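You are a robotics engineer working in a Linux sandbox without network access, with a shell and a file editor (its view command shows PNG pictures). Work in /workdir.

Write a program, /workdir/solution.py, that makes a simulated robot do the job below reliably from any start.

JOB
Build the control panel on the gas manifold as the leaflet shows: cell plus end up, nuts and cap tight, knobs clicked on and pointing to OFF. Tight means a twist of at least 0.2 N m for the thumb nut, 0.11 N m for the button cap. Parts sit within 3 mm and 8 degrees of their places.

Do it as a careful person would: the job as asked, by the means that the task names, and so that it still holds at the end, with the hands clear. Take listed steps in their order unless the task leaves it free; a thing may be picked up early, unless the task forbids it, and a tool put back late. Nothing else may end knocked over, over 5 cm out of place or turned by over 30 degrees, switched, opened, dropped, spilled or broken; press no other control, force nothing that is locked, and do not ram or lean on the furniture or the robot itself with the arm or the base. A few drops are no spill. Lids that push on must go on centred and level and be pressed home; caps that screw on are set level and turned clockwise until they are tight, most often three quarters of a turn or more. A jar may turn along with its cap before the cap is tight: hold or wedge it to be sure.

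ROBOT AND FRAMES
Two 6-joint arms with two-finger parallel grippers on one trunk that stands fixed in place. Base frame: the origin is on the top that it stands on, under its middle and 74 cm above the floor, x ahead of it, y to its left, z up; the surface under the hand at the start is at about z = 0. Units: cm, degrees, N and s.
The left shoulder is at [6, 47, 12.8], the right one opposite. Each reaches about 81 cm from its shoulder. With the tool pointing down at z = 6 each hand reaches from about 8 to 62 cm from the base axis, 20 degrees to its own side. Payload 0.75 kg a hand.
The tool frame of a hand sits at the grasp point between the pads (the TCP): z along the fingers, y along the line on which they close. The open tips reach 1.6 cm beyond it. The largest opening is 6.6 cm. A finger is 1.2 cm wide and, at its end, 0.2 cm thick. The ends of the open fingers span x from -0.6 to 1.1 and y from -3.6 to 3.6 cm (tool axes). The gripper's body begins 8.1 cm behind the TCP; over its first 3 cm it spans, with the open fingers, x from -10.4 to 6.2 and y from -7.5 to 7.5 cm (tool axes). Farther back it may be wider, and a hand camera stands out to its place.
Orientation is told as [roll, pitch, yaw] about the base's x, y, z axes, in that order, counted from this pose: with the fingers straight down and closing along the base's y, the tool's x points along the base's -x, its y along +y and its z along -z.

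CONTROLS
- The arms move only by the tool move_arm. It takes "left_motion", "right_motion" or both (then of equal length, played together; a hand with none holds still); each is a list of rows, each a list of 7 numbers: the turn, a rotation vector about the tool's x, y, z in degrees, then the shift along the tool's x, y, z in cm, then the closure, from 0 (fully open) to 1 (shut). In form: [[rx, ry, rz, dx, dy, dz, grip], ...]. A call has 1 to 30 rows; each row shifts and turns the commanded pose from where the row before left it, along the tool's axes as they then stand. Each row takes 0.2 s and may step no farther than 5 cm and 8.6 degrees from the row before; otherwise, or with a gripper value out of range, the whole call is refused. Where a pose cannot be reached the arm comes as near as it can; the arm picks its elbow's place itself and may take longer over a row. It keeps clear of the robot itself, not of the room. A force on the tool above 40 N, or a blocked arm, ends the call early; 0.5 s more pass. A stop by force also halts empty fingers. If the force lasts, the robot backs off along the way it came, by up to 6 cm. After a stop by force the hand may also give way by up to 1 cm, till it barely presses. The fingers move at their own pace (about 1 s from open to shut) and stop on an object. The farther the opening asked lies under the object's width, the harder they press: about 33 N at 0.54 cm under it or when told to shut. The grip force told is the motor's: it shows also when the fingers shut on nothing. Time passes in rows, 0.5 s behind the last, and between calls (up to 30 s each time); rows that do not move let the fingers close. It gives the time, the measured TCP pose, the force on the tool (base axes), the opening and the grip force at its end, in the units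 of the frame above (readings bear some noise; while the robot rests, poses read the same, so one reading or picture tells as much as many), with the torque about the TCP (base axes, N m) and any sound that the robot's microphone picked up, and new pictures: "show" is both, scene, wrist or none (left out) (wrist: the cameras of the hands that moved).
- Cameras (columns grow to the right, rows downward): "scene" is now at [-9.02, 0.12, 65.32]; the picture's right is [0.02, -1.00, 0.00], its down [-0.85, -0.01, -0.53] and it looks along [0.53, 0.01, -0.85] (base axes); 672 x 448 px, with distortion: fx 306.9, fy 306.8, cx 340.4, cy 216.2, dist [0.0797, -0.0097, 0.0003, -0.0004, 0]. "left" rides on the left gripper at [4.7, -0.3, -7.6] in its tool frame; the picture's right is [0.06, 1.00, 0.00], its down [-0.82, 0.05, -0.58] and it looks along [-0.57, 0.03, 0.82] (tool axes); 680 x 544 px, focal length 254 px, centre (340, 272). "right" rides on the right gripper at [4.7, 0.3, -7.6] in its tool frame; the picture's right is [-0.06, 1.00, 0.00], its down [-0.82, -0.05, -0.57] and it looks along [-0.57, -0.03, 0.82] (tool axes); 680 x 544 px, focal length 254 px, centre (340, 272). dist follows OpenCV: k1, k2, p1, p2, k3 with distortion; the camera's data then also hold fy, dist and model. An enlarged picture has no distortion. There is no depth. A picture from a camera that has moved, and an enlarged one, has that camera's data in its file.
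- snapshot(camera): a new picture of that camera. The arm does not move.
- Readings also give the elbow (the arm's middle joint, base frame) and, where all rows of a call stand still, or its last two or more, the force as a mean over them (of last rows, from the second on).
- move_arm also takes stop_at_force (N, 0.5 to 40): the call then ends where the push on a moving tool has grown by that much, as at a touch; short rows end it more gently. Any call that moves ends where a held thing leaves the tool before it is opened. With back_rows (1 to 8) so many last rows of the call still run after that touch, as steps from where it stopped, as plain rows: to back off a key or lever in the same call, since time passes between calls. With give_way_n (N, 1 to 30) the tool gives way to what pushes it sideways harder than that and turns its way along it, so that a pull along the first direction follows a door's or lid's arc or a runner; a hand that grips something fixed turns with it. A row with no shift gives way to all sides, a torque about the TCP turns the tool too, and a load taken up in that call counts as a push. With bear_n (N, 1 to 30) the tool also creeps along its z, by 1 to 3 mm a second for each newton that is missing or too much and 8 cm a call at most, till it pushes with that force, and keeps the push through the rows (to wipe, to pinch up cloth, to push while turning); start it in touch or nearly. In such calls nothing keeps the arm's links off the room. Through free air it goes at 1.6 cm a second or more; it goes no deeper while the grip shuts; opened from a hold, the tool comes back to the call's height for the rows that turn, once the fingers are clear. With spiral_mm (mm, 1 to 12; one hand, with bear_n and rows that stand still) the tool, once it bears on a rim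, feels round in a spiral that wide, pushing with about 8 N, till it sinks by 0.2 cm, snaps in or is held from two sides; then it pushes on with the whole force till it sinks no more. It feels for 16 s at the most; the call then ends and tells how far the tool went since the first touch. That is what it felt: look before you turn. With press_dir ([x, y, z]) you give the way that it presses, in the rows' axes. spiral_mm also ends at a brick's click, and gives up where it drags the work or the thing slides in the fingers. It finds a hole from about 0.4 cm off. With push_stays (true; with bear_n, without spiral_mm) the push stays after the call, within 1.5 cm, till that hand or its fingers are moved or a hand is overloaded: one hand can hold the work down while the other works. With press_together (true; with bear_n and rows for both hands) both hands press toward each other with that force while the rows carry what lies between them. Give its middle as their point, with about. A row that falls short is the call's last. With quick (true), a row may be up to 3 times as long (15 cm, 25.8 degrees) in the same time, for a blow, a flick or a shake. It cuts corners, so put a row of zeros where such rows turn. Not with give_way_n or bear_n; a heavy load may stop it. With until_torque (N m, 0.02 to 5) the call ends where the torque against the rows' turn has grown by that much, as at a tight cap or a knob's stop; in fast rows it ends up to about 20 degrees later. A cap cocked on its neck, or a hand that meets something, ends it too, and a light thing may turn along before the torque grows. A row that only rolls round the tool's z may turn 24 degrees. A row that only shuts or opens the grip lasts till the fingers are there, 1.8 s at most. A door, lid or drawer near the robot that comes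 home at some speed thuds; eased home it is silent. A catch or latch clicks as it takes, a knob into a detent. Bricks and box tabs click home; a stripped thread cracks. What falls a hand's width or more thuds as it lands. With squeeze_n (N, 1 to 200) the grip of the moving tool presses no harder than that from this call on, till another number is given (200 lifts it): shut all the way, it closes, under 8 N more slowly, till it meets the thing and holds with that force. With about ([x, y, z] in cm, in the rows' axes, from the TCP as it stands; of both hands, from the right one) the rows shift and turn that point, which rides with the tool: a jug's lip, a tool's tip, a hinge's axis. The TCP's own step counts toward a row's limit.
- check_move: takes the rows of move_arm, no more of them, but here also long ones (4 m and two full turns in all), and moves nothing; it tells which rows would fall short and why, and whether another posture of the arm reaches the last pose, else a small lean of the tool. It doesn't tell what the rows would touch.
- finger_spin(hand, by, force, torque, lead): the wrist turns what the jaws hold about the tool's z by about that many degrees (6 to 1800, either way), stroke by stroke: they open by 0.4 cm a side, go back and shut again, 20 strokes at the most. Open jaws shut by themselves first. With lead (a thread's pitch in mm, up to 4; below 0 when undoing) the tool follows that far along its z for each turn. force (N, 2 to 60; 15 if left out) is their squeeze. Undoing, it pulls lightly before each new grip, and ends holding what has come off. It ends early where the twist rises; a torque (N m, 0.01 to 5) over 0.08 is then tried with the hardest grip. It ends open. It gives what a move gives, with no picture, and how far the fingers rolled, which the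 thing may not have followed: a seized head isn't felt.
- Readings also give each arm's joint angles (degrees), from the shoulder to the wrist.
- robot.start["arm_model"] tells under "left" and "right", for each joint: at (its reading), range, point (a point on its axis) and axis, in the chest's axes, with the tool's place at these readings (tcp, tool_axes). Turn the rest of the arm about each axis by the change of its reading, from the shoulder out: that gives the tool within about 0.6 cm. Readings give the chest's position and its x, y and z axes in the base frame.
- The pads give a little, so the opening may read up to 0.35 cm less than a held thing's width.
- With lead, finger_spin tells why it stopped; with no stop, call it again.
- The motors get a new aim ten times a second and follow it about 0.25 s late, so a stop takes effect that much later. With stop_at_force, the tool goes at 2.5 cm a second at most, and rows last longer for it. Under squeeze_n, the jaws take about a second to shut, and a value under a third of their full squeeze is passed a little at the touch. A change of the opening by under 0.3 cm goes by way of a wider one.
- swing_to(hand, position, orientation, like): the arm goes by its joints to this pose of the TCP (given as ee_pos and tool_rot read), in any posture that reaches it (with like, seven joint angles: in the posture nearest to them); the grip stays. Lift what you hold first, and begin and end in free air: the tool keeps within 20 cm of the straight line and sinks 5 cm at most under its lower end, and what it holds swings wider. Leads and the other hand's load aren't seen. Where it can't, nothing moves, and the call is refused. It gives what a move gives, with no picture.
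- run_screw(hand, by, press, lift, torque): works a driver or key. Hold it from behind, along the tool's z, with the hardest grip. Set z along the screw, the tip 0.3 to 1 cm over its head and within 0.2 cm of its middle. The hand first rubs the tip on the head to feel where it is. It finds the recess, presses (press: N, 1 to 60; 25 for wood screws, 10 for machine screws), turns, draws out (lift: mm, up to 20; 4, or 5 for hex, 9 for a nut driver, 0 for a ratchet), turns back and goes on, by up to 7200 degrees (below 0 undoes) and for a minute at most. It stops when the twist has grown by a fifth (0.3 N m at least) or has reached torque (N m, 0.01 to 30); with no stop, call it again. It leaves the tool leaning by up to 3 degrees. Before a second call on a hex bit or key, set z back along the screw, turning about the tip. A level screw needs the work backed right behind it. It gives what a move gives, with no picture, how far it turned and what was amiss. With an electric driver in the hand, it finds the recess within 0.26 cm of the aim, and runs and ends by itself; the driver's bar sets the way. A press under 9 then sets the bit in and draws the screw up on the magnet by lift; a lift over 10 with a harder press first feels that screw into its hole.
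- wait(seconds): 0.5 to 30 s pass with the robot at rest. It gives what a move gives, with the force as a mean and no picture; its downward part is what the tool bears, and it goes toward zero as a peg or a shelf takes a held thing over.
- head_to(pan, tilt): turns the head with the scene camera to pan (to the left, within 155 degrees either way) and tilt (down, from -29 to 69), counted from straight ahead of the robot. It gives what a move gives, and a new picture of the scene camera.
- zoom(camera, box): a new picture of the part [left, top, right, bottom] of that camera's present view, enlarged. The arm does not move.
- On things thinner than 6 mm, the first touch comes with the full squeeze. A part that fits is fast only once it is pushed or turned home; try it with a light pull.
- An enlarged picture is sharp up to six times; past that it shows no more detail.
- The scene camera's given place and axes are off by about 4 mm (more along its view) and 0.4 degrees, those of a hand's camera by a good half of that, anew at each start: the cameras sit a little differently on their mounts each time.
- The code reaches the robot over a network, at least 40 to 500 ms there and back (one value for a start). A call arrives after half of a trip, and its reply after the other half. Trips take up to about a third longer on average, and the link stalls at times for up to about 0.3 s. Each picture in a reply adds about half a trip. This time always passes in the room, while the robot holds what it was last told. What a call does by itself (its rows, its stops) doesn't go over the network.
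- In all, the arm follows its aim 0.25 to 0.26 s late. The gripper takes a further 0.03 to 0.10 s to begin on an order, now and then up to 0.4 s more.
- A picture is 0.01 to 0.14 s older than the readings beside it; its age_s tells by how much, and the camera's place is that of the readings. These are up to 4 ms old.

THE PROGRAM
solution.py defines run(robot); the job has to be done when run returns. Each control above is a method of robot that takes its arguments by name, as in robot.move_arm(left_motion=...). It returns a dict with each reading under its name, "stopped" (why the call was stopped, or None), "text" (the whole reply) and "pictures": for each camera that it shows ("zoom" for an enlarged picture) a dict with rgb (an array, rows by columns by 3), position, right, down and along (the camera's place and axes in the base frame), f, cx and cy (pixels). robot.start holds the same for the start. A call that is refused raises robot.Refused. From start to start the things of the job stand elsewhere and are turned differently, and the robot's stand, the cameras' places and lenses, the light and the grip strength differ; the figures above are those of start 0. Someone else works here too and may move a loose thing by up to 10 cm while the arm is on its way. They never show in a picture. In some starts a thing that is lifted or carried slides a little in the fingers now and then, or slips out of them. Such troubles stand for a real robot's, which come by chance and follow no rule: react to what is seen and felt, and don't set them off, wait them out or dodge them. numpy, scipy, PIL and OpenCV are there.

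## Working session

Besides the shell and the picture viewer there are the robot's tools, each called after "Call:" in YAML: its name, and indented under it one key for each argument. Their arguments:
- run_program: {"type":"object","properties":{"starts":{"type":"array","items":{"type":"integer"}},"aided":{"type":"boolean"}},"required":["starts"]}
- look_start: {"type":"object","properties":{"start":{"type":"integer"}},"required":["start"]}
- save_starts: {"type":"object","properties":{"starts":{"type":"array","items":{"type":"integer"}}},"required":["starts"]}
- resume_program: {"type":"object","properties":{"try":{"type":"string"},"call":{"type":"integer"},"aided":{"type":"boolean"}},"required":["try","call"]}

Start 0 reads:
t: 0.0
left_ee_pos: [33.97, 10.06, 23.85]
left_tool_rot: [0.5, 0.5, -0.1]
left_force: [0.1, -0.1, 0.1]
left_torque: [0.0, -0.01, 0.01]
left_grip_width: 6.6
left_gripper_force: 0.0
left_joint angles: [52.8, 22.8, 0.0, 56.3, 0.1, 101.6, 52.7]
left_elbow: [16.32, 33.4, 38.18]
right_ee_pos: [29.25, -20.0, 28.5]
right_tool_rot: [-0.3, 0.3, 0.1]
right_force: [0.1, 0.0, 0.2]
right_torque: [0.02, 0.0, 0.01]
right_grip_width: 6.6
right_gripper_force: 0.1
right_joint angles: [49.2, 0.7, 0.0, 78.2, 0.1, 101.5, 49.1]
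right_elbow: [10.1, -42.2, 42.72]
chest position: [-0.0, -0.01, 12.81]
chest axes: [[1.0, 0.0, 0.0], [0.0, 1.0, 0.0], [0.0, 0.0, 1.0]]
head pan, tilt: [1.0, 57.8]
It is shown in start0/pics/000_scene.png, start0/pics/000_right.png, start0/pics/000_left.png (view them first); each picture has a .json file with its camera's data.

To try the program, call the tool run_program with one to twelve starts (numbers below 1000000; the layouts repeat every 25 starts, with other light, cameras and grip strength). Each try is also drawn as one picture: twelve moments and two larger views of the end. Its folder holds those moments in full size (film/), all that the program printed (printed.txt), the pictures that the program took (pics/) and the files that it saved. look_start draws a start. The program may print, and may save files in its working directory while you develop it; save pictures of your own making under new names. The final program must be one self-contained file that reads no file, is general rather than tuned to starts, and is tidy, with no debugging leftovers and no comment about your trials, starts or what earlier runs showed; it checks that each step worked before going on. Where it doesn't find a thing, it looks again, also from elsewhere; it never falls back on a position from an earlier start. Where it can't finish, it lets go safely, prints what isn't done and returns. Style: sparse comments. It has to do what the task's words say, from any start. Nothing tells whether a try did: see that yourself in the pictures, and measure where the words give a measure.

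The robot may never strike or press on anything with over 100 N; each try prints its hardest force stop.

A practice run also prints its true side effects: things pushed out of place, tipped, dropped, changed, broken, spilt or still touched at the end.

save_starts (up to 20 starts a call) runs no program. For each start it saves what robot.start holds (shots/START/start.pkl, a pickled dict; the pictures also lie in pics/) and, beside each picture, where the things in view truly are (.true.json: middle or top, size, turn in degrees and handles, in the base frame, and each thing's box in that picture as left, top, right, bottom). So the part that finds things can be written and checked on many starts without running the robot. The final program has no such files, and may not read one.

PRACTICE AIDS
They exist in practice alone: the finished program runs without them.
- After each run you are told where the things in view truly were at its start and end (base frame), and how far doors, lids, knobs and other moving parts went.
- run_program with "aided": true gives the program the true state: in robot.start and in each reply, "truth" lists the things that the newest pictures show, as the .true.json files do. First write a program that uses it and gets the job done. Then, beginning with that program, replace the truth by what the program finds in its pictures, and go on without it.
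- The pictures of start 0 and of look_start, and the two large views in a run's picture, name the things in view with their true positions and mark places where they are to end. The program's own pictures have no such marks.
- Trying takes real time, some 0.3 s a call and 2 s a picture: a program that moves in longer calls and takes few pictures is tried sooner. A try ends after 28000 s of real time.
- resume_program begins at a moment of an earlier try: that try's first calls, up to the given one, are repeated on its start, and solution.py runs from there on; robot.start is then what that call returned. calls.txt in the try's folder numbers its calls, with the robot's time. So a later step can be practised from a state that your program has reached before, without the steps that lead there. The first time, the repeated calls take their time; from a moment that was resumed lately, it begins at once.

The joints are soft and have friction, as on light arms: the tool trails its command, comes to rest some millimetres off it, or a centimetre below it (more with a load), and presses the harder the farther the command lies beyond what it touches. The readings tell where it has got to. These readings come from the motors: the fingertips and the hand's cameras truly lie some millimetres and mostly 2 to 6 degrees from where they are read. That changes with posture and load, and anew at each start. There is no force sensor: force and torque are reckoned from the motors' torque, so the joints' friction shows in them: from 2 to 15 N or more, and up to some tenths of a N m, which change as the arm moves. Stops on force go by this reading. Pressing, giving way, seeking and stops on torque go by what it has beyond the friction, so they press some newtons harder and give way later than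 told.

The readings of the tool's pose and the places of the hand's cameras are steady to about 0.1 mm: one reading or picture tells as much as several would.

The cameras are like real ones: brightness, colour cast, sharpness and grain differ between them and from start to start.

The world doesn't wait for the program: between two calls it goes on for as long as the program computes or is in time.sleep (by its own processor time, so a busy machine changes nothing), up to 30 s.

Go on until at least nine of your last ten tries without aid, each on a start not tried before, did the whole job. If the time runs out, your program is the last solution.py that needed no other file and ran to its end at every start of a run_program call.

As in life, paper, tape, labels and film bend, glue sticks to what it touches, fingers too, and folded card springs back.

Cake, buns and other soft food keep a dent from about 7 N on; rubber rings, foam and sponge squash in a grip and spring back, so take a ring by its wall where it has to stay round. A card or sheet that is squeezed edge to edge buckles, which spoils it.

```bash
cd /workdir; ls -laR . | head -60; cat start0/pics/*.json; nproc; free -g; python3 -c "import cv2, numpy, scipy; print(cv2.__version__, numpy.__version__, scipy.__version__)"
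```

```text
.:
total 16
drwxr-xr-x  4 agent agent 4096 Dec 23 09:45 .
drwxr-xr-x 22 root  root  4096 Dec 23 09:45 ..
drwxr-xr-x  2 agent agent 4096 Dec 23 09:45 pics
drwxr-xr-x  3 agent agent 4096 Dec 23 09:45 start0

./pics:
total 8
drwxr-xr-x 2 agent agent 4096 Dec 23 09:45 .
drwxr-xr-x 4 agent agent 4096 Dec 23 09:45 ..

./start0:
total 12
drwxr-xr-x 3 agent agent 4096 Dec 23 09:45 .
drwxr-xr-x 4 agent agent 4096 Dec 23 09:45 ..
drwxr-xr-x 2 agent agent 4096 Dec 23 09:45 pics

./start0/pics:
total 1280
drwxr-xr-x 2 agent agent   4096 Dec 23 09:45 .
drwxr-xr-x 3 agent agent   4096 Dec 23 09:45 ..
-rw-r--r-- 1 agent agent    194 Jan  1  1970 000_left.json
-rw-r--r-- 1 agent agent 430424 Jan  1  1970 000_left.png
-rw-r--r-- 1 agent agent    197 Jan  1  1970 000_right.json
-rw-r--r-- 1 agent agent 456603 Jan  1  1970 000_right.png
-rw-r--r-- 1 agent agent    272 Jan  1  1970 000_scene.json
-rw-r--r-- 1 agent agent 395230 Jan  1  1970 000_scene.png
{"position": [29.28, 9.72, 31.37], "right": [-0.0575, 0.9983, 0.0108], "down": [0.8213, 0.0411, 0.5689], "along": [0.5675, 0.0416, -0.8224], "f": 253.8, "cx": 340.0, "cy": 272.0, "age_s": 0.093}{"position": [24.6, -19.71, 36.11], "right": [0.0582, 0.9983, -0.0037], "down": [0.8199, -0.0457, 0.5707], "along": [0.5695, -0.0364, -0.8211], "f": 253.8, "cx": 340.0, "cy": 272.0, "age_s": 0.086}{"position": [-9.02, 0.12, 65.32], "right": [0.0168, -0.9999, 0.0], "down": [-0.8458, -0.0142, -0.5333], "along": [0.5333, 0.009, -0.8459], "f": 306.9, "cx": 340.4, "cy": 216.2, "fy": 306.8, "dist": [0.0797, -0.0097, 0.0003, -0.0004, 0], "model": "radial", "age_s": 0.103}2
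               total        used        free      shared  buff/cache   available
Mem:               3           0           3           0           0           3
Swap:              0           0           0
4.12.0 2.3.5 1.16.1
```

View /workdir/start0/pics/000_scene.png

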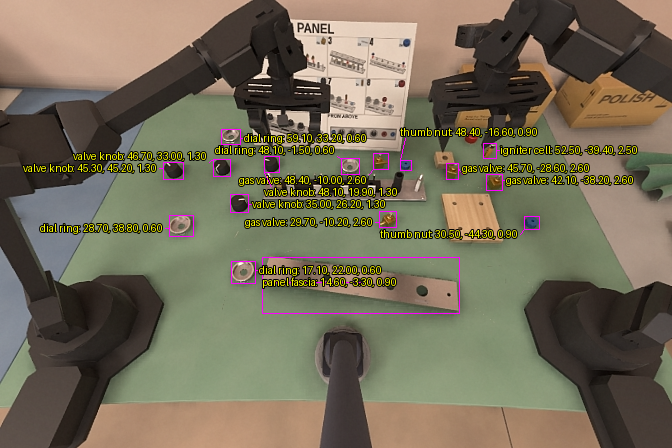

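View /workdir/start0/pics/000_right.png

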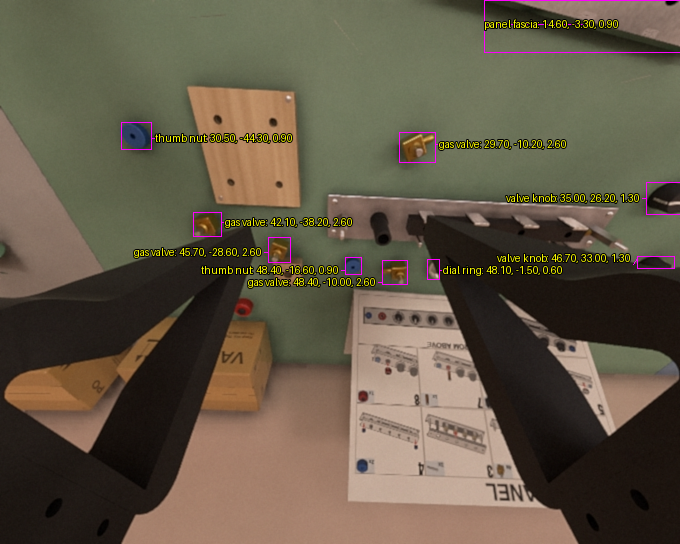

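View /workdir/start0/pics/000_left.png

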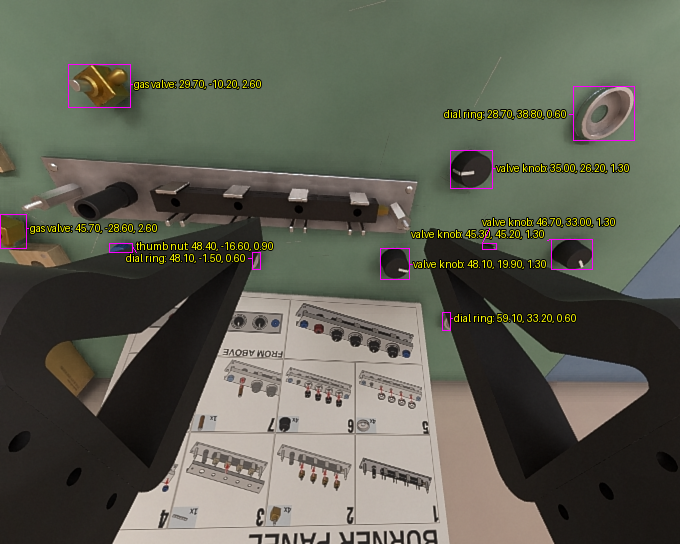

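Call:
save_starts:
  starts: [0,1,2,3,4,5,6,7,8,9,10,11,12,13,14,15,16,17,18,19]

```text
shots/0: start.pkl, pics/000_scene.true.json, pics/000_right.true.json, pics/000_left.true.json
shots/1: start.pkl, pics/000_scene.true.json, pics/000_right.true.json, pics/000_left.true.json
shots/2: start.pkl, pics/000_scene.true.json, pics/000_right.true.json, pics/000_left.true.json
shots/3: start.pkl, pics/000_scene.true.json, pics/000_right.true.json, pics/000_left.true.json
shots/4: start.pkl, pics/000_scene.true.json, pics/000_right.true.json, pics/000_left.true.json
shots/5: start.pkl, pics/000_scene.true.json, pics/000_right.true.json, pics/000_left.true.json
shots/6: start.pkl, pics/000_scene.true.json, pics/000_right.true.json, pics/000_left.true.json
shots/7: start.pkl, pics/000_scene.true.json, pics/000_right.true.json, pics/000_left.true.json
shots/8: start.pkl, pics/000_scene.true.json, pics/000_right.true.json, pics/000_left.true.json
shots/9: start.pkl, pics/000_scene.true.json, pics/000_right.true.json, pics/000_left.true.json
shots/10: start.pkl, pics/000_scene.true.json, pics/000_right.true.json, pics/000_left.true.json
shots/11: start.pkl, pics/000_scene.true.json, pics/000_right.true.json, pics/000_left.true.json
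shots/12: start.pkl, pics/000_scene.true.json, pics/000_right.true.json, pics/000_left.true.json
shots/13: start.pkl, pics/000_scene.true.json, pics/000_right.true.json, pics/000_left.true.json
shots/14: start.pkl, pics/000_scene.true.json, pics/000_right.true.json, pics/000_left.true.json
shots/15: start.pkl, pics/000_scene.true.json, pics/000_right.true.json, pics/000_left.true.json
shots/16: start.pkl, pics/000_scene.true.json, pics/000_right.true.json, pics/000_left.true.json
shots/17: start.pkl, pics/000_scene.true.json, pics/000_right.true.json, pics/000_left.true.json
shots/18: start.pkl, pics/000_scene.true.json, pics/000_right.true.json, pics/000_left.true.json
shots/19: start.pkl, pics/000_scene.true.json, pics/000_right.true.json, pics/000_left.true.json
```

```bash
cd /workdir; cat > solution.py <<'EOF'
import numpy as np, json
from PIL import Image
def run(robot):
    s = robot.start
    print({k:(v if k not in('pictures',) else list(v)) for k,v in s.items()})
    r = robot.zoom(camera='scene', box=[280,10,430,160])
    Image.fromarray(r['pictures']['zoom']['rgb']).save('z1.png')
    print(r['text'])
    r = robot.zoom(camera='left', box=[110,280,460,544])
    Image.fromarray(r['pictures']['zoom']['rgb'][::-1,::-1]).save('z2.png')
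    r = robot.zoom(camera='left', box=[20,120,440,260])
    Image.fromarray(r['pictures']['zoom']['rgb'][::-1,::-1]).save('z3.png')
    print({k:(v if k!='rgb' else v.shape) for k,v in r['pictures']['zoom'].items()})
EOF
```

```text
(no output)
```

Call:
run_program:
  starts: [0]
  aided: true

```text
start 0: the program ran to its end; ended at 2 s after 3 calls; force stops 0; side effects: none; picture: runs/002_start0/film.png
truly, at the start (base frame, cm): panel fascia middle [14.6, -3.3, 0.9], turned -97.0 degrees; gas valve middle [29.7, -10.2, 2.6], turned 29.0 degrees; dial ring middle [48.1, -1.5, 0.6], turned -49.0 degrees; gas valve middle [45.7, -28.6, 2.6], turned -113.0 degrees; dial ring middle [28.7, 38.8, 0.6], turned 140.0 degrees; gas valve middle [48.4, -10.0, 2.6], turned -171.0 degrees; dial ring middle [59.1, 33.2, 0.6], turned -121.0 degrees; gas valve middle [42.1, -38.2, 2.6], turned -78.0 degrees; dial ring middle [17.1, 22.0, 0.6], turned 159.0 degrees; igniter cell middle [52.5, -39.4, 2.5], turned 121.0 degrees; valve knob middle [48.1, 19.9, 1.3], turned -12.0 degrees; valve knob middle [45.3, 45.2, 1.3], turned -44.0 degrees; valve knob middle [46.7, 33.0, 1.3], turned 67.0 degrees; valve knob middle [35.0, 26.2, 1.3], turned -170.0 degrees; thumb nut middle [48.4, -16.6, 0.9], turned 50.0 degrees; thumb nut middle [30.5, -44.3, 0.9], turned -135.0 degrees
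truly, at the end (base frame, cm): panel fascia middle [14.6, -3.3, 0.9], turned -97.0 degrees; gas valve middle [29.7, -10.2, 2.6], turned 29.0 degrees; dial ring middle [48.1, -1.5, 0.6], turned -49.0 degrees; gas valve middle [45.7, -28.6, 2.6], turned -113.0 degrees; dial ring middle [28.7, 38.8, 0.6], turned 140.0 degrees; gas valve middle [48.4, -10.0, 2.6], turned -171.0 degrees; dial ring middle [59.1, 33.2, 0.6], turned -121.0 degrees; gas valve middle [42.1, -38.2, 2.6], turned -78.0 degrees; dial ring middle [17.1, 22.0, 0.6], turned 159.0 degrees; igniter cell middle [52.5, -39.4, 2.5], turned 121.0 degrees; valve knob middle [48.1, 19.9, 1.3], turned -12.0 degrees; valve knob middle [45.3, 45.2, 1.3], turned -44.0 degrees; valve knob middle [46.7, 33.0, 1.3], turned 67.0 degrees; valve knob middle [35.0, 26.2, 1.3], turned -170.0 degrees; thumb nut middle [48.4, -16.6, 0.9], turned 50.0 degrees; thumb nut middle [30.5, -44.3, 0.9], turned -135.0 degrees
knob', 'centre': [48.1, 19.9, 1.3], 'size': [3.7, 3.7, 2.6], 'yaw': -12.0, 'tilt': 0, 'foot_top_z': [0.0, 2.6]}, {'name': 'valve knob', 'centre': [45.3, 45.2, 1.3], 'size': [3.7, 3.7, 2.6], 'yaw': -44.0, 'tilt': 0, 'foot_top_z': [0.0, 2.6]}, {'name': 'valve knob', 'centre': [46.7, 33.0, 1.3], 'size': [3.7, 3.7, 2.6], 'yaw': 67.0, 'tilt': 0, 'foot_top_z': [0.0, 2.6]}, {'name': 'valve knob', 'centre': [35.0, 26.2, 1.3], 'size': [3.7, 3.7, 2.6], 'yaw': -170.0, 'tilt': 0, 'foot_top_z': [0.0, 2.6]}, {'name': 'thumb nut', 'centre': [48.4, -16.6, 0.9], 'size': [2.6, 2.6, 1.7], 'yaw': 50.0, 'tilt': 0, 'foot_top_z': [0.0, 1.7]}, {'name': 'thumb nut', 'centre': [30.5, -44.3, 0.9], 'size': [2.6, 2.6, 1.7], 'yaw': -135.0, 'tilt': 0, 'foot_top_z': [0.0, 1.7]}], 'pictures': ['scene', 'right', 'left'], 'arm_model': {'left':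 {'at': [52.83, 22.8, 0.0, 56.34, 0.1, 101.6, 52.68], 'range': [[-175.0, 175.0], [-104.0, 70.0], [0.0, 0.0], [2.0, 178.0], [-175.0, 175.0], [-105.0, 126.0], [-175.0, 175.0]], 'point': [[6.0, 47.0, -4.8], [6.0, 47.0, 0.0], [6.0, 47.0, 0.0], [16.34, 33.36, 25.35], [28.21, 17.71, 29.12], [34.14, 9.89, 31.0], [34.05, 9.98, 20.53]], 'axis': [[0.0, 0.0, -1.0], [0.7968, 0.6042, 0.0], [0.0, 0.0, 0.0], [0.7968, 0.6042, 0.0], [-0.5934, 0.7826, -0.1884], [0.797, 0.604, -0.0017], [0.0091, -0.0092, 0.9999]], 'slides': [False, False, False, False, False, False, False], 'tcp': [33.97, 10.07, 11.03], 'tool_axes': [[-1.0, 0.002, 0.0083], [0.0021, 1.0, 0.0092], [-0.0083, 0.0092, -0.9999]]}, 'right': {'at': [49.22, 0.72, 0.0, 78.22, 0.1, 101.51, 49.09], 'range': [[-175.0, 175.0], [-104.0, 70.0], [0.0, 0.0], [2.0, 178.0], [-175.0, 175.0], [-105.0, 126.0], [-175.0, 175.0]], 'point': [[6.0, -47.0, -4.8], [6.0, -47.0, 0.0], [6.0, -47.0, 0.0], [10.13, -42.21, 29.93], [22.95, -27.34, 33.76], [29.36, -19.91, 35.68], [29.3, -19.96, 25.21]], 'axis': [[0.0, 0.0, 1.0], [-0.7573, 0.6531, 0.0], [0.0, 0.0, 0.0], [-0.7573, 0.6531, 0.0], [0.641, 0.7432, 0.1919], [-0.7575, 0.6528, 0.0018], [-0.0064, -0.0047, -1.0]], 'slides': [False, False, False, False, False, False, False], 'tcp': [29.24, -20.0, 15.71], 'tool_axes': [[-1.0, -0.0018, 0.0056], [-0.0019, 1.0, -0.0047], [-0.0056, -0.0047, -1.0]]}}}
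3.11 times; it has an f, cx and cy of its own
{'position': array([29.28,  9.72, 31.35]), 'right': array([-0.0576,  0.9983,  0.012 ]), 'down': array([0.8208, 0.0405, 0.5697]), 'along': array([ 0.5683,  0.0426, -0.8218]), 'f': 410.9, 'cx': 518.1, 'cy': 404.8, 'age_s': 0.094, 'rgb': (544, 680, 3)}
```

```bash
cd /workdir; ls -R runs/002_start0; head -c 1800 runs/002_start0/printed.txt; echo; cat shots/0/pics/000_scene.true.json | head -c 1500; cat runs/002_start0/calls.txt
```

```text
runs/002_start0:
calls.txt
film
film.png
pics
printed.txt
solution.py
z1.png
z2.png
z3.png

runs/002_start0/film:
00_0s.png
01_0s.png
02_0s.png
03_0s.png
04_0s.png
05_0s.png
06_2s.png
07_2s.png
08_2s.png
09_2s.png
10_2s.png
11_2s.png

runs/002_start0/pics:
000_left.json
000_left.png
000_right.json
000_right.png
000_scene.json
000_scene.png
001_zoom.json
001_zoom.png
002_zoom.json
002_zoom.png
003_zoom.json
003_zoom.png
{'stopped': None, 'text': 't: 0.0\nleft_ee_pos: [33.97, 10.06, 23.85]\nleft_tool_rot: [0.5, 0.5, -0.1]\nleft_force: [0.1, -0.1, 0.1]\nleft_torque: [0.0, -0.01, 0.01]\nleft_grip_width: 6.6\nleft_gripper_force: 0.0\nleft_joint angles: [52.8, 22.8, 0.0, 56.3, 0.1, 101.6, 52.7]\nleft_elbow: [16.32, 33.4, 38.18]\nright_ee_pos: [29.25, -20.0, 28.5]\nright_tool_rot: [-0.3, 0.3, 0.1]\nright_force: [0.1, 0.0, 0.2]\nright_torque: [0.02, 0.0, 0.01]\nright_grip_width: 6.6\nright_gripper_force: 0.1\nright_joint angles: [49.2, 0.7, 0.0, 78.2, 0.1, 101.5, 49.1]\nright_elbow: [10.1, -42.2, 42.72]\nchest position: [-0.0, -0.01, 12.81]\nchest axes: [[1.0, 0.0, 0.0], [0.0, 1.0, 0.0], [0.0, 0.0, 1.0]]\nhead pan, tilt: [1.0, 57.8]', 't': 0.0, 'left_ee_pos': [33.97, 10.06, 23.85], 'left_tool_rot': [0.5, 0.5, -0.1], 'left_force': [0.1, -0.1, 0.1], 'left_torque': [0.0, -0.01, 0.01], 'left_grip_width':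 6.6, 'left_gripper_force': 0.0, 'left_joint angles': [52.8, 22.8, 0.0, 56.3, 0.1, 101.6, 52.7], 'left_elbow': [16.32, 33.4, 38.18], 'right_ee_pos': [29.25, -20.0, 28.5], 'right_tool_rot': [-0.3, 0.3, 0.1], 'right_force': [0.1, 0.0, 0.2], 'right_torque': [0.02, 0.0, 0.01], 'right_grip_width': 6.6, 'right_gripper_force': 0.1, 'right_joint angles': [49.2, 0.7, 0.0, 78.2, 0.1, 101.5, 49.1], 'right_elbow': [10.1, -42.2, 42.72], 'chest position': [-0.0, -0.01, 12.81], 'chest axes': [[1.0, 0.0, 0.0], [0.0, 1.0, 0.0], [0.0, 0.0, 1.0]], 'head pan, tilt': [1.0, 57.8], 'truth': [{'name': 'panel fascia', 'centre': [14.6, -3.3, 0.9], 'size': [40.8, 6.0, 1.8], 'yaw': -97.0, 'tilt': 0, 'foot_top_z': [0.0, 1.8]}, {'name': 'gas valve', 'centre': [29.7, -10.2, 2.6], 'size': [2.4, 3.8, 5.2], 'yaw': 29.0, 'tilt': 0, 'foot_top_z': [0.0, 5.2]}, {'name': 'dial ring', 'centre': [48.1, -1.5, 0.6], 'size': [4.8, 4.8, 1.2]
{"time_s": 0.0, "things": [{"name": "panel fascia", "centre": [14.6, -3.3, 0.9], "size": [40.8, 6.0, 1.8], "yaw": -97.0, "tilt": 0, "foot_top_z": [0.0, 1.8], "box": [262, 257, 459, 313]}, {"name": "gas valve", "centre": [29.7, -10.2, 2.6], "size": [2.4, 3.8, 5.2], "yaw": 29.0, "tilt": 0, "foot_top_z": [0.0, 5.2], "box": [379, 211, 396, 227]}, {"name": "dial ring", "centre": [48.1, -1.5, 0.6], "size": [4.8, 4.8, 1.2], "yaw": -49.0, "tilt": 0, "foot_top_z": [0.0, 1.2], "box": [341, 158, 359, 174]}, {"name": "gas valve", "centre": [45.7, -28.6, 2.6], "size": [2.4, 3.8, 5.2], "yaw": -113.0, "tilt": 0, "foot_top_z": [0.0, 5.2], "box": [446, 163, 458, 179]}, {"name": "dial ring", "centre": [28.7, 38.8, 0.6], "size": [4.8, 4.8, 1.2], "yaw": 140.0, "tilt": 0, "foot_top_z": [0.0, 1.2], "box": [169, 215, 193, 236]}, {"name": "gas valve", "centre": [48.4, -10.0, 2.6], "size": [2.4, 3.8, 5.2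], "yaw": -171.0, "tilt": 0, "foot_top_z": [0.0, 5.2], "box": [373, 153, 388, 169]}, {"name": "dial ring", "centre": [59.1, 33.2, 0.6], "size": [4.8, 4.8, 1.2], "yaw": -121.0, "tilt": 0, "foot_top_z": [0.0, 1.2], "box": [221, 129, 240, 144]}, {"name": "gas valve", "centre": [42.1, -38.2, 2.6], "size": [2.4, 3.8, 5.2], "yaw": -78.0, "tilt": 0, "foot_top_z": [0.0, 5.2], "box": [486, 174, 502, 190]}, {"name": "dial ring", "centre": [17.1, 22.0, 0.6], "size": [4.8, 4.8, 1.2], "yaw": 159.0, "tilt": 0, "foot_top_z": [0.0, 1.2], "box": [231, 261, 255, 283]}, {"name": "igniter cell", "centre": [52.5, -39.4, 21 0.2 s zoom
2 0.9 s zoom
3 1.8 s zoom
```

View /workdir/runs/002_start0/z2.png

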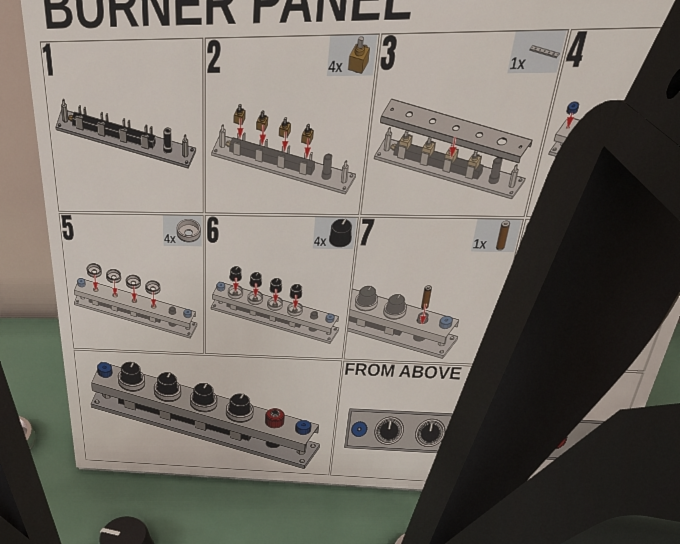

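View /workdir/runs/002_start0/film.png

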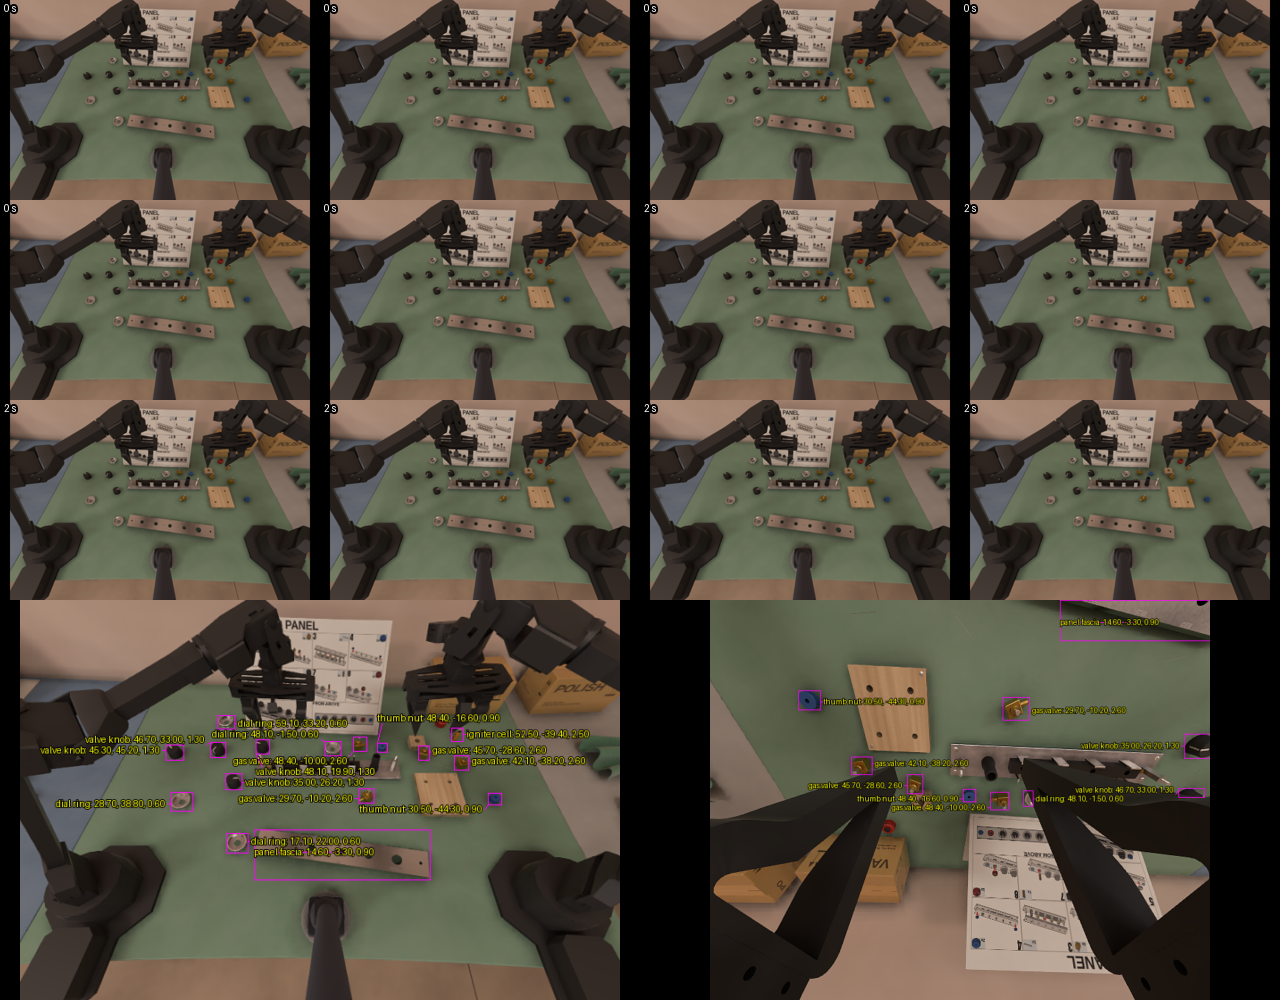

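```bash
cd /workdir; cat > /tmp/m.py <<'EOF'
import pickle, numpy as np, json, glob
from PIL import Image
ims=[]
for i in range(1,10):
    s=pickle.load(open(f'shots/{i}/start.pkl','rb'))
    ims.append(s['pictures']['scene']['rgb'][40:360,60:620])
Image.fromarray(np.vstack([np.hstack(ims[i*3:i*3+3]) for i in range(3)])).save('/tmp/a.png')
sz={}
for i in range(20):
    T={}
    for c in ('scene','left','right'):
        for t in json.load(open(f'shots/{i}/pics/000_{c}.true.json'))['things']:
            T[(t['name'],tuple(t['centre']))]=t
            sz.setdefault(t['name'],set()).add((tuple(t['size']),t['tilt'],tuple(t['foot_top_z'])))
    print(i,' '.join(f"{n.split()[-1]}({c[0]:.0f},{c[1]:.0f})"+(f"y{t['yaw']:.0f}" if 'fascia' in n else '') for (n,c),t in sorted(T.items())))
for k,v in sz.items(): print(k,v)
EOF
python3 /tmp/m.py
```

```text
0 ring(17,22) ring(29,39) ring(48,-2) ring(59,33) valve(30,-10) valve(42,-38) valve(46,-29) valve(48,-10) cell(52,-39) fascia(15,-3)y-97 nut(30,-44) nut(48,-17) knob(35,26) knob(45,45) knob(47,33) knob(48,20)
1 ring(39,48) ring(41,40) ring(42,29) ring(49,39) valve(23,5) valve(39,3) valve(46,-12) valve(47,-37) cell(47,9) fascia(11,14)y-84 nut(13,-11) nut(51,-29) knob(20,13) knob(26,48) knob(32,37) knob(60,38)
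2 ring(3,25) ring(19,44) ring(40,26) ring(44,35) valve(6,-29) valve(8,-16) valve(25,-15) valve(40,11) cell(33,-28) fascia(18,5)y-90 nut(30,-40) nut(41,-6) knob(9,16) knob(22,52) knob(25,18) knob(33,34)
3 ring(12,27) ring(26,34) ring(40,39) ring(46,18) valve(7,-26) valve(30,-48) valve(34,-12) valve(50,-45) cell(38,-9) fascia(17,-7)y-89 nut(39,-4) nut(40,-16) knob(12,20) knob(17,37) knob(39,31) knob(54,26)
4 ring(11,29) ring(23,45) ring(41,47) ring(44,26) valve(19,-32) valve(30,-42) valve(46,-37) valve(52,-36) cell(56,-43) fascia(18,3)y-73 nut(49,-15) nut(49,-4) knob(31,26) knob(47,18) knob(48,11) knob(53,43)
5 ring(8,14) ring(26,39) ring(35,32) ring(50,26) valve(21,-49) valve(39,-31) valve(45,-39) valve(54,-40) cell(45,4) fascia(21,-6)y-95 nut(16,-37) nut(43,-6) knob(16,26) knob(28,28) knob(35,24) knob(52,34)
6 ring(13,32) ring(31,31) ring(42,27) ring(44,10) valve(6,-29) valve(24,-36) valve(36,-39) valve(44,-5) cell(12,-7) fascia(26,3)y-89 nut(38,-21) nut(51,-27) knob(15,23) knob(45,36) knob(47,49) knob(54,40)
7 ring(18,27) ring(29,21) ring(51,48) ring(58,22) valve(30,-42) valve(30,-5) valve(48,0) valve(49,-18) cell(36,4) fascia(18,-1)y-82 nut(29,-13) nut(40,-43) knob(19,37) knob(28,33) knob(36,32) knob(51,31)
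8 ring(19,4) ring(20,12) ring(34,27) ring(43,27) valve(12,-10) valve(17,-6) valve(22,-22) valve(49,-11) cell(37,-42) fascia(28,-0)y-90 nut(35,-14) nut(61,-25) knob(26,32) knob(50,17) knob(52,35) knob(59,35)
9 ring(30,19) ring(32,35) ring(48,25) ring(63,37) valve(24,-21) valve(48,-12) valve(56,-36) valve(56,-40) cell(49,-17) fascia(14,-6)y91 nut(28,-11) nut(28,-2) knob(38,25) knob(44,43) knob(47,8) knob(51,1)
10 ring(17,34) ring(25,27) ring(44,32) ring(47,1) valve(15,-19) valve(22,-39) valve(32,-41) valve(38,-40) cell(34,-19) fascia(24,2)y-86 nut(48,-12) nut(48,-34) knob(29,39) knob(49,19) knob(51,42) knob(57,30)
11 ring(10,32) ring(31,39) ring(36,31) ring(45,37) valve(9,-11) valve(12,-2) valve(43,-11) valve(45,-37) cell(7,-29) fascia(23,6)y-86 nut(33,-39) nut(40,-18) knob(18,34) knob(26,46) knob(43,20) knob(58,38)
12 ring(18,42) ring(24,34) ring(44,38) ring(61,36) valve(5,-26) valve(26,2) valve(43,-31) valve(44,-1) cell(12,-21) fascia(14,5)y-88 nut(40,-42) nut(49,-33) knob(26,47) knob(46,23) knob(46,9) knob(60,47)
13 ring(16,14) ring(27,32) ring(49,12) ring(53,34) valve(20,-26) valve(34,-3) valve(45,-39) valve(55,-48) cell(50,-24) fascia(27,-4)y-90 nut(48,-16) nut(59,-34) knob(33,24) knob(43,27) knob(53,43) knob(54,20)
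14 ring(12,20) ring(18,33) ring(41,53) ring(50,31) valve(9,-10) valve(16,-32) valve(39,-29) valve(43,-17) cell(47,-1) fascia(22,5)y-90 nut(27,-42) nut(45,-6) knob(26,46) knob(40,38) knob(42,10) knob(43,22)
15 ring(8,33) ring(24,20) ring(41,37) ring(66,23) valve(27,-43) valve(43,-32) valve(49,-7) valve(63,-33) cell(13,-30) fascia(23,-7)y-103 nut(40,-47) nut(50,-20) knob(27,38) knob(39,27) knob(50,10) knob(52,2)
16 ring(9,24) ring(18,26) ring(33,40) ring(63,32) valve(14,-23) valve(46,-40) valve(48,-15) valve(68,-24) cell(34,-41) fascia(29,3)y-98 nut(20,-33) nut(48,-8) knob(17,16) knob(45,37) knob(49,4) knob(51,26)
17 ring(23,31) ring(34,4) ring(41,38) ring(52,7) valve(30,-41) valve(49,-46) valve(49,-34) valve(54,-9) cell(32,-6) fascia(14,4)y-101 nut(48,-12) nut(52,-2) knob(25,44) knob(26,4) knob(32,12) knob(54,30)
18 ring(28,47) ring(32,-1) ring(46,31) ring(54,41) valve(20,-42) valve(31,-11) valve(32,-23) valve(57,-28) cell(23,-13) fascia(14,1)y-81 nut(49,-3) nut(49,-12) knob(31,13) knob(39,31) knob(41,45) knob(48,13)
19 ring(15,36) ring(23,19) ring(32,20) ring(48,10) valve(26,-1) valve(31,-18) valve(42,-41) valve(48,-22) cell(45,-28) fascia(14,-1)y96 nut(46,3) nut(54,-34) knob(27,11) knob(36,37) knob(47,41) knob(49,24)
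panel fascia {((40.8, 6.0, 1.8), 0, (0.0, 1.8))}
gas valve {((2.4, 3.8, 5.2), 90, (0.0, 3.8)), ((2.4, 3.8, 5.2), 0, (0.0, 5.2)), ((2.4, 3.8, 5.2), 90, (0.0, 2.4))}
dial ring {((4.8, 4.8, 1.2), 0, (0.0, 1.2))}
igniter cell {((1.4, 1.4, 5.0), 0, (0.0, 5.1))}
valve knob {((3.7, 3.7, 2.6), 0, (0.0, 2.6))}
thumb nut {((2.6, 2.6, 1.7), 0, (0.0, 1.7))}
```

View /tmp/a.png

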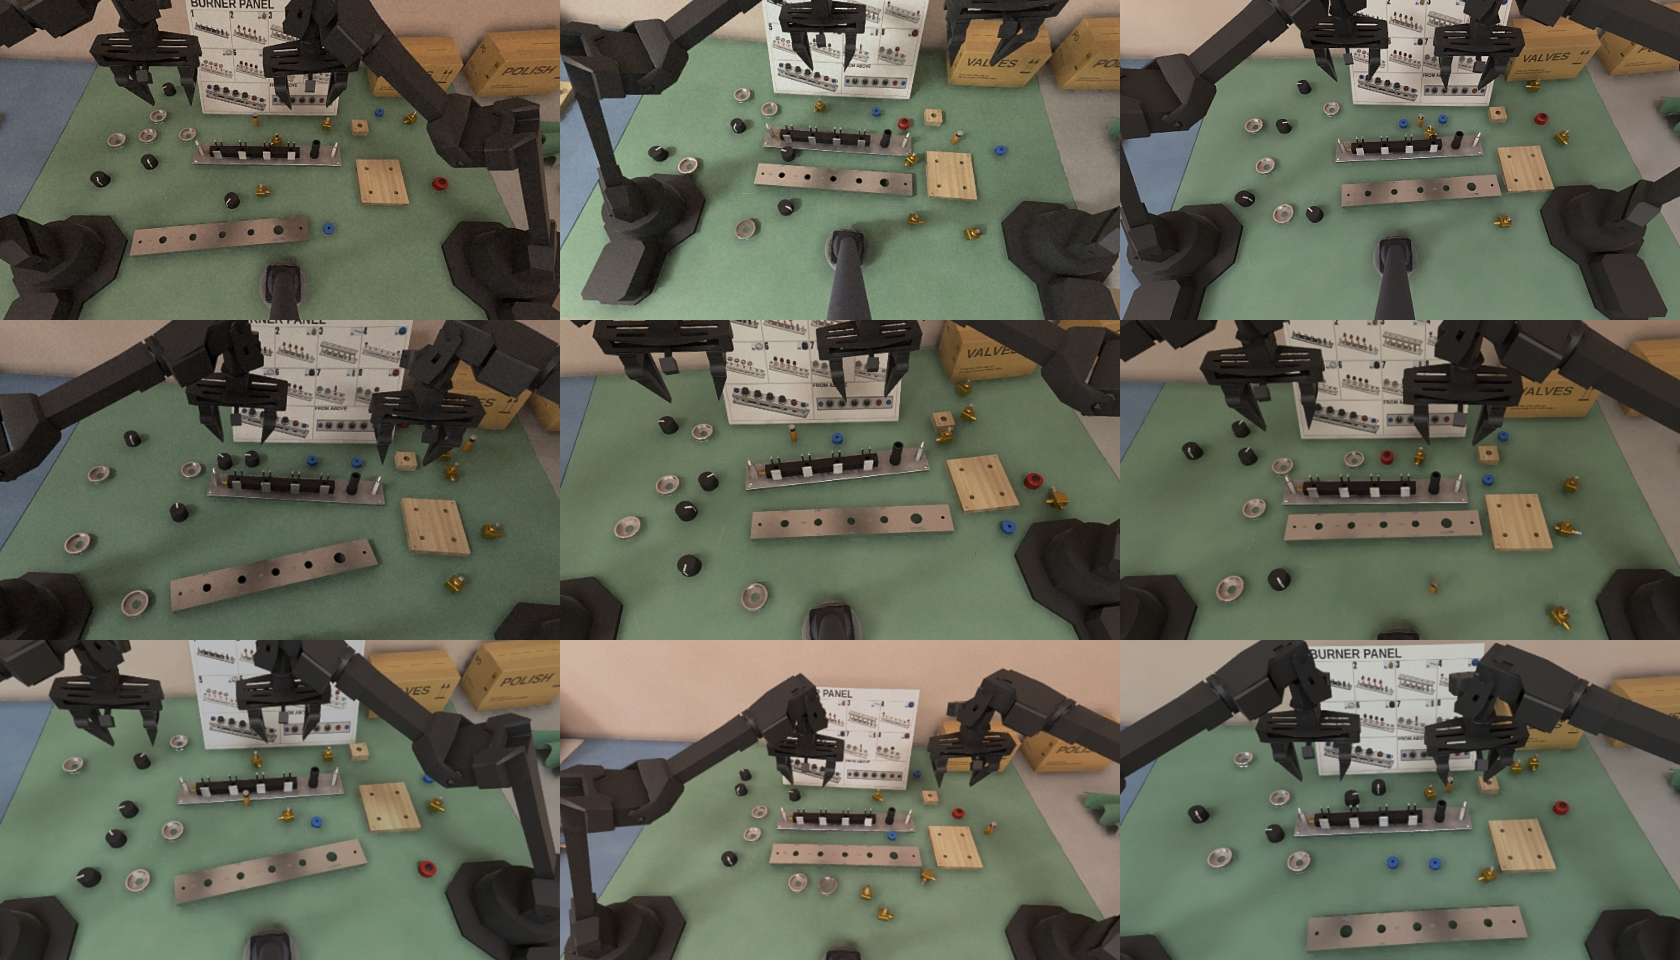

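```bash
mkdir -p /workdir/dev; cd /workdir/dev; cat > x0.py <<'EOF'
import numpy as np, json, pickle, cv2
from scipy.spatial.transform import Rotation as Rot
from PIL import Image
np.set_printoptions(precision=2, suppress=True, linewidth=200)
R0=np.diag([-1.,1,-1])
def rot(rpy): return Rot.from_euler('xyz',rpy,degrees=True).as_matrix()@R0
def rpy(R): return Rot.from_matrix(R@R0).as_euler('xyz',degrees=True)
def rv(R): return Rot.from_matrix(R).as_rotvec(degrees=True)
def ex(v): return Rot.from_rotvec(v,degrees=True).as_matrix()
class X:
    def __init__(s,robot):
        s.r=robot; s.last=robot.start
        s.cmd={h:(np.array(s.last[h+'_ee_pos']),rot(s.last[h+'_tool_rot'])) for h in('left','right')}
        s.g={'left':0,'right':0}
    def pose(s,h): return np.array(s.last[h+'_ee_pos']),rot(s.last[h+'_tool_rot'])
    def rows(s,h,p,R,step=3.,ang=8.,g=None):
        p0,Ra=s.cmd[h]; p=np.array(p,float)
        if g is not None: s.g[h]=g
        w=rv(Ra.T@R); n=int(max(1,np.ceil(np.linalg.norm(p-p0)/step),np.ceil(np.linalg.norm(w)/ang)))
        out=[];Rc=Ra
        for i in range(n):
            out.append([*map(float,w/n),*map(float,Rc.T@(p-p0)/n),s.g[h]]); Rc=Rc@ex(w/n)
        s.cmd[h]=(p,R); return out
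    def go(s,h,p,R,step=3.,g=None,pad=0,**k):
        if np.shape(R)==(3,): R=rot(R)
        rows=s.rows(h,p,R,step,g=g)+[[0,0,0,0,0,0,s.g[h]]]*pad
        while rows:
            s.last=s.r.move_arm(**{h+'_motion':rows[:30]},**k); rows=rows[30:]
        s.rep(h,p); return s.last
    def rep(s,h,p=None):
        l=s.last
        print(h[0],'t',l['t'],'cmd',None if p is None else np.array(p,float),'got',l[h+'_ee_pos'],l[h+'_tool_rot'],'F',l[h+'_force'],'T',l[h+'_torque'],'w',l[h+'_grip_width'],l['stopped'],l.get('sound',''))
    def snap(s,c,name,flip=True):
        r=s.r.snapshot(camera=c); p=r['pictures'][c]; s.save(p,name,flip and c!='scene'); return p
    def zoom(s,c,box,name,flip=True):
        r=s.r.zoom(camera=c,box=[int(b) for b in box]); p=r['pictures']['zoom']; s.save(p,name,flip and c!='scene'); return p
    def save(s,p,name,flip):
        pickle.dump(p,open(name+'.pkl','wb'))
        Image.fromarray(p['rgb'][::-1,::-1] if flip else p['rgb']).save(name+'.png')
def proj(p,P):
    d=np.array(P,float)-p['position']; z=d@p['along']
    return np.stack([p['cx']+p['f']*(d@p['right'])/z,p['cy']+p['f']*(d@p['down'])/z],-1)
EOF
cat > e1.py <<'EOF'
def run(robot):
    x=X(robot)
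    x.go('left',[34,30,24],[0,0,0])
    print(x.last['text']); print(list(x.last))
    x.go('left',[34,30,24],[0,0,0])
    x.go('right',[36,-8,14],[0,0,0])
    x.go('right',[36,-8,14],[0,0,0])
    x.snap('right','a')
    x.zoom('right',[200,100,480,324],'a1')
    x.go('right',[44,-3,18],[0,-35,0])
    x.snap('right','b')
    x.zoom('right',[200,160,480,384],'b1')
    x.go('right',[40,-10,14],[0,0,0])
    x.go('right',[40,-10,14],[0,30,0])
    x.snap('right','c')
    x.zoom('right',[200,100,480,324],'c1')
    x.go('right',[40,-32,12],[0,0,0])
    x.snap('right','d')
    x.go('right',[50,-36,12],[0,0,0])
    x.snap('right','e')
    x.go('right',[25,-45,25],[0,0,0])
    x.go('left',[25,45,25],[0,0,0])
    x.snap('scene','s')
    x.zoom('scene',[265,15,425,160],'s1')
EOF
cat x0.py e1.py > ../solution.py
```

```text
(no output)
```

Call:
run_program:
  starts: [0]

```text
start 0: the program ran to its end; ended at 30 s after 21 calls; force stops 0; side effects: none; picture: runs/003_start0/film.png
truly, at the start (base frame, cm): panel fascia middle [14.6, -3.3, 0.9], turned -97.0 degrees; gas valve middle [29.7, -10.2, 2.6], turned 29.0 degrees; dial ring middle [48.1, -1.5, 0.6], turned -49.0 degrees; gas valve middle [45.7, -28.6, 2.6], turned -113.0 degrees; dial ring middle [28.7, 38.8, 0.6], turned 140.0 degrees; gas valve middle [48.4, -10.0, 2.6], turned -171.0 degrees; dial ring middle [59.1, 33.2, 0.6], turned -121.0 degrees; gas valve middle [42.1, -38.2, 2.6], turned -78.0 degrees; dial ring middle [17.1, 22.0, 0.6], turned 159.0 degrees; igniter cell middle [52.5, -39.4, 2.5], turned 121.0 degrees; valve knob middle [48.1, 19.9, 1.3], turned -12.0 degrees; valve knob middle [45.3, 45.2, 1.3], turned -44.0 degrees; valve knob middle [46.7, 33.0, 1.3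], turned 67.0 degrees; valve knob middle [35.0, 26.2, 1.3], turned -170.0 degrees; thumb nut middle [48.4, -16.6, 0.9], turned 50.0 degrees; thumb nut middle [30.5, -44.3, 0.9], turned -135.0 degrees
truly, at the end (base frame, cm): panel fascia middle [14.6, -3.3, 0.9], turned -97.0 degrees; gas valve middle [29.7, -10.2, 2.6], turned 29.0 degrees; dial ring middle [48.1, -1.5, 0.6], turned -49.0 degrees; gas valve middle [45.7, -28.6, 2.6], turned -113.0 degrees; dial ring middle [28.7, 38.8, 0.6], turned 140.0 degrees; gas valve middle [48.4, -10.0, 2.6], turned -171.0 degrees; dial ring middle [59.1, 33.2, 0.6], turned -121.0 degrees; gas valve middle [42.1, -38.2, 2.6], turned -78.0 degrees; dial ring middle [17.1, 22.0, 0.6], turned 159.0 degrees; igniter cell middle [52.5, -39.4, 2.5], turned 121.0 degrees; valve knob middle [48.1, 19.9, 1.3], turned -12.0 degrees; valve knob middle [45.3, 45.2, 1.3], turned -44.0 degrees; valve knob middle [46.7, 33.0, 1.3], turned 67.0 degrees; valve knob middle [35.0, 26.2, 1.3], turned -170.0 degrees; thumb nut middle [48.4, -16.6, 0.9], turned 50.0 degrees; thumb nut middle [30.5, -44.3, 0.9], turned -135.0 degrees
4.03, 29.85, 23.62] [0.0, 0.6, 0.2] F [3.0, -2.2, 1.7] T [0.02, 0.07, 0.01] w 6.6 None 
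t: 2.1
left_ee_pos: [34.03, 29.85, 23.62]
left_tool_rot: [0.0, 0.6, 0.2]
left_force: [3.0, -2.2, 1.7]
left_torque: [0.02, 0.07, 0.01]
left_grip_width: 6.6
left_gripper_force: 0.0
left_joint angles: [31.2, -5.5, 0.0, 94.8, 0.4, 91.2, 31.3]
left_elbow: [8.58, 45.41, 43.18]
right_ee_pos: [29.23, -19.98, 28.49]
right_tool_rot: [-0.1, 0.5, 0.1]
right_force: [-0.5, -0.5, 0.3]
right_torque: [-0.03, 0.01, -0.02]
right_grip_width: 6.6
right_gripper_force: 0.0
right_joint angles: [49.2, 0.7, 0.0, 78.2, 0.3, 101.5, 49.1]
right_elbow: [10.1, -42.2, 42.72]
left joints allow a turn about the tool's z of: [200.0, -140.0]
chest position: [-0.0, -0.01, 12.81]
chest axes: [[1.0, 0.0, 0.0], [0.0, 1.0, 0.0], [0.0, 0.0, 1.0]]
head pan, tilt: [1.0, 57.8]
['stopped', 'text', 't', 'left_ee_pos', 'left_tool_rot', 'left_force', 'left_torque', 'left_grip_width', 'left_gripper_force', 'left_joint angles', 'left_elbow', 'right_ee_pos', 'right_tool_rot', 'right_force', 'right_torque', 'right_grip_width', 'right_gripper_force', 'right_joint angles', 'right_elbow', "left joints allow a turn about the tool's z of", 'chest position', 'chest axes', 'head pan, tilt', 'pictures']
l t 3.2 cmd [34. 30. 24.] got [33.98, 29.98, 23.53] [0.0, 0.7, 0.0] F [2.1, -2.9, 0.9] T [0.07, 0.07, 0.0] w 6.6 None 
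r t 5.5 cmd [36. -8. 14.] got [36.07, -8.34, 14.08] [-0.3, 0.3, 0.0] F [-2.5, -3.5, -0.8] T [-0.08, 0.05, -0.03] w 6.6 None 
r t 6.6 cmd [36. -8. 14.] got [36.13, -8.2, 14.03] [-0.1, 0.1, 0.0] F [-1.4, -2.9, -0.3] T [-0.02, 0.08, -0.01] w 6.6 None 
r t 10.1 cmd [44. -3. 18.] got [43.94, -3.37, 17.96] [-0.1, -34.1, -0.2] F [-2.3, -4.1, -1.3] T [-0.04, 0.06, -0.05] w 6.6 None 
r t 13.6 cmd [ 40. -10.  14.] got [40.18, -9.63, 12.52] [-0.9, 0.6, 0.3] F [3.1, 3.9, -0.1] T [0.07, -0.11, 0.02] w 6.6 None 
r t 15.4 cmd [ 40. -10.  14.] got [40.02, -9.82, 14.26] [0.4, 29.6, 0.3] F [-3.3, -1.1, -0.1] T [0.01, -0.08, 0.0] w 6.6 None 
r t 19.6 cmd [ 40. -32.  12.] got [40.17, -31.94, 11.38] [0.2, 1.5, 0.1] F [3.4, 0.9, 0.3] T [0.02, -0.01, 0.0] w 6.6 None 
r t 22.2 cmd [ 50. -36.  12.] got [49.73, -35.92, 12.09] [0.7, 0.1, 0.2] F [-4.3, -1.3, -1.2] T [0.02, -0.03, 0.04] w 6.6 None 
r t 25.9 cmd [ 25. -45.  25.] got [25.29, -44.8, 24.96] [0.7, 0.1, 0.2] F [2.2, -0.4, 1.4] T [0.0, -0.11, -0.04] w 6.6 None 
l t 28.0 cmd [25. 45. 25.] got [25.26, 45.0, 24.74] [-0.7, -0.2, -0.1] F [2.9, -0.1, 1.7] T [0.0, -0.12, 0.05] w 6.6 None
```

```bash
cd /workdir/dev; cat > mont.py <<'EOF'
import sys, numpy as np
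from PIL import Image, ImageDraw
def mont(files,cols,scale=1.0,out='/tmp/a.png'):
    ims=[Image.open(f).convert('RGB') if isinstance(f,str) else Image.fromarray(f) for f in files]
    w=int(max(i.width for i in ims)*scale);h=int(max(i.height for i in ims)*scale)
    rows=(len(ims)+cols-1)//cols
    M=Image.new('RGB',(w*cols,h*rows))
    for k,i in enumerate(ims):
        i=i.resize((int(i.width*scale),int(i.height*scale)),Image.LANCZOS)
        if isinstance(files[k],str): ImageDraw.Draw(i).text((3,3),files[k].split('/')[-1],fill=(255,255,0))
        M.paste(i,(k%cols*w,k//cols*h))
    M.save(out)
if __name__=='__main__':
    mont(sys.argv[3:],int(sys.argv[1]),float(sys.argv[2]))
EOF
cd ../runs/003_start0; python3 ../../dev/mont.py 3 0.9 a.png a1.png b1.png c.png d.png s1.png
```

```text
(no output)
```

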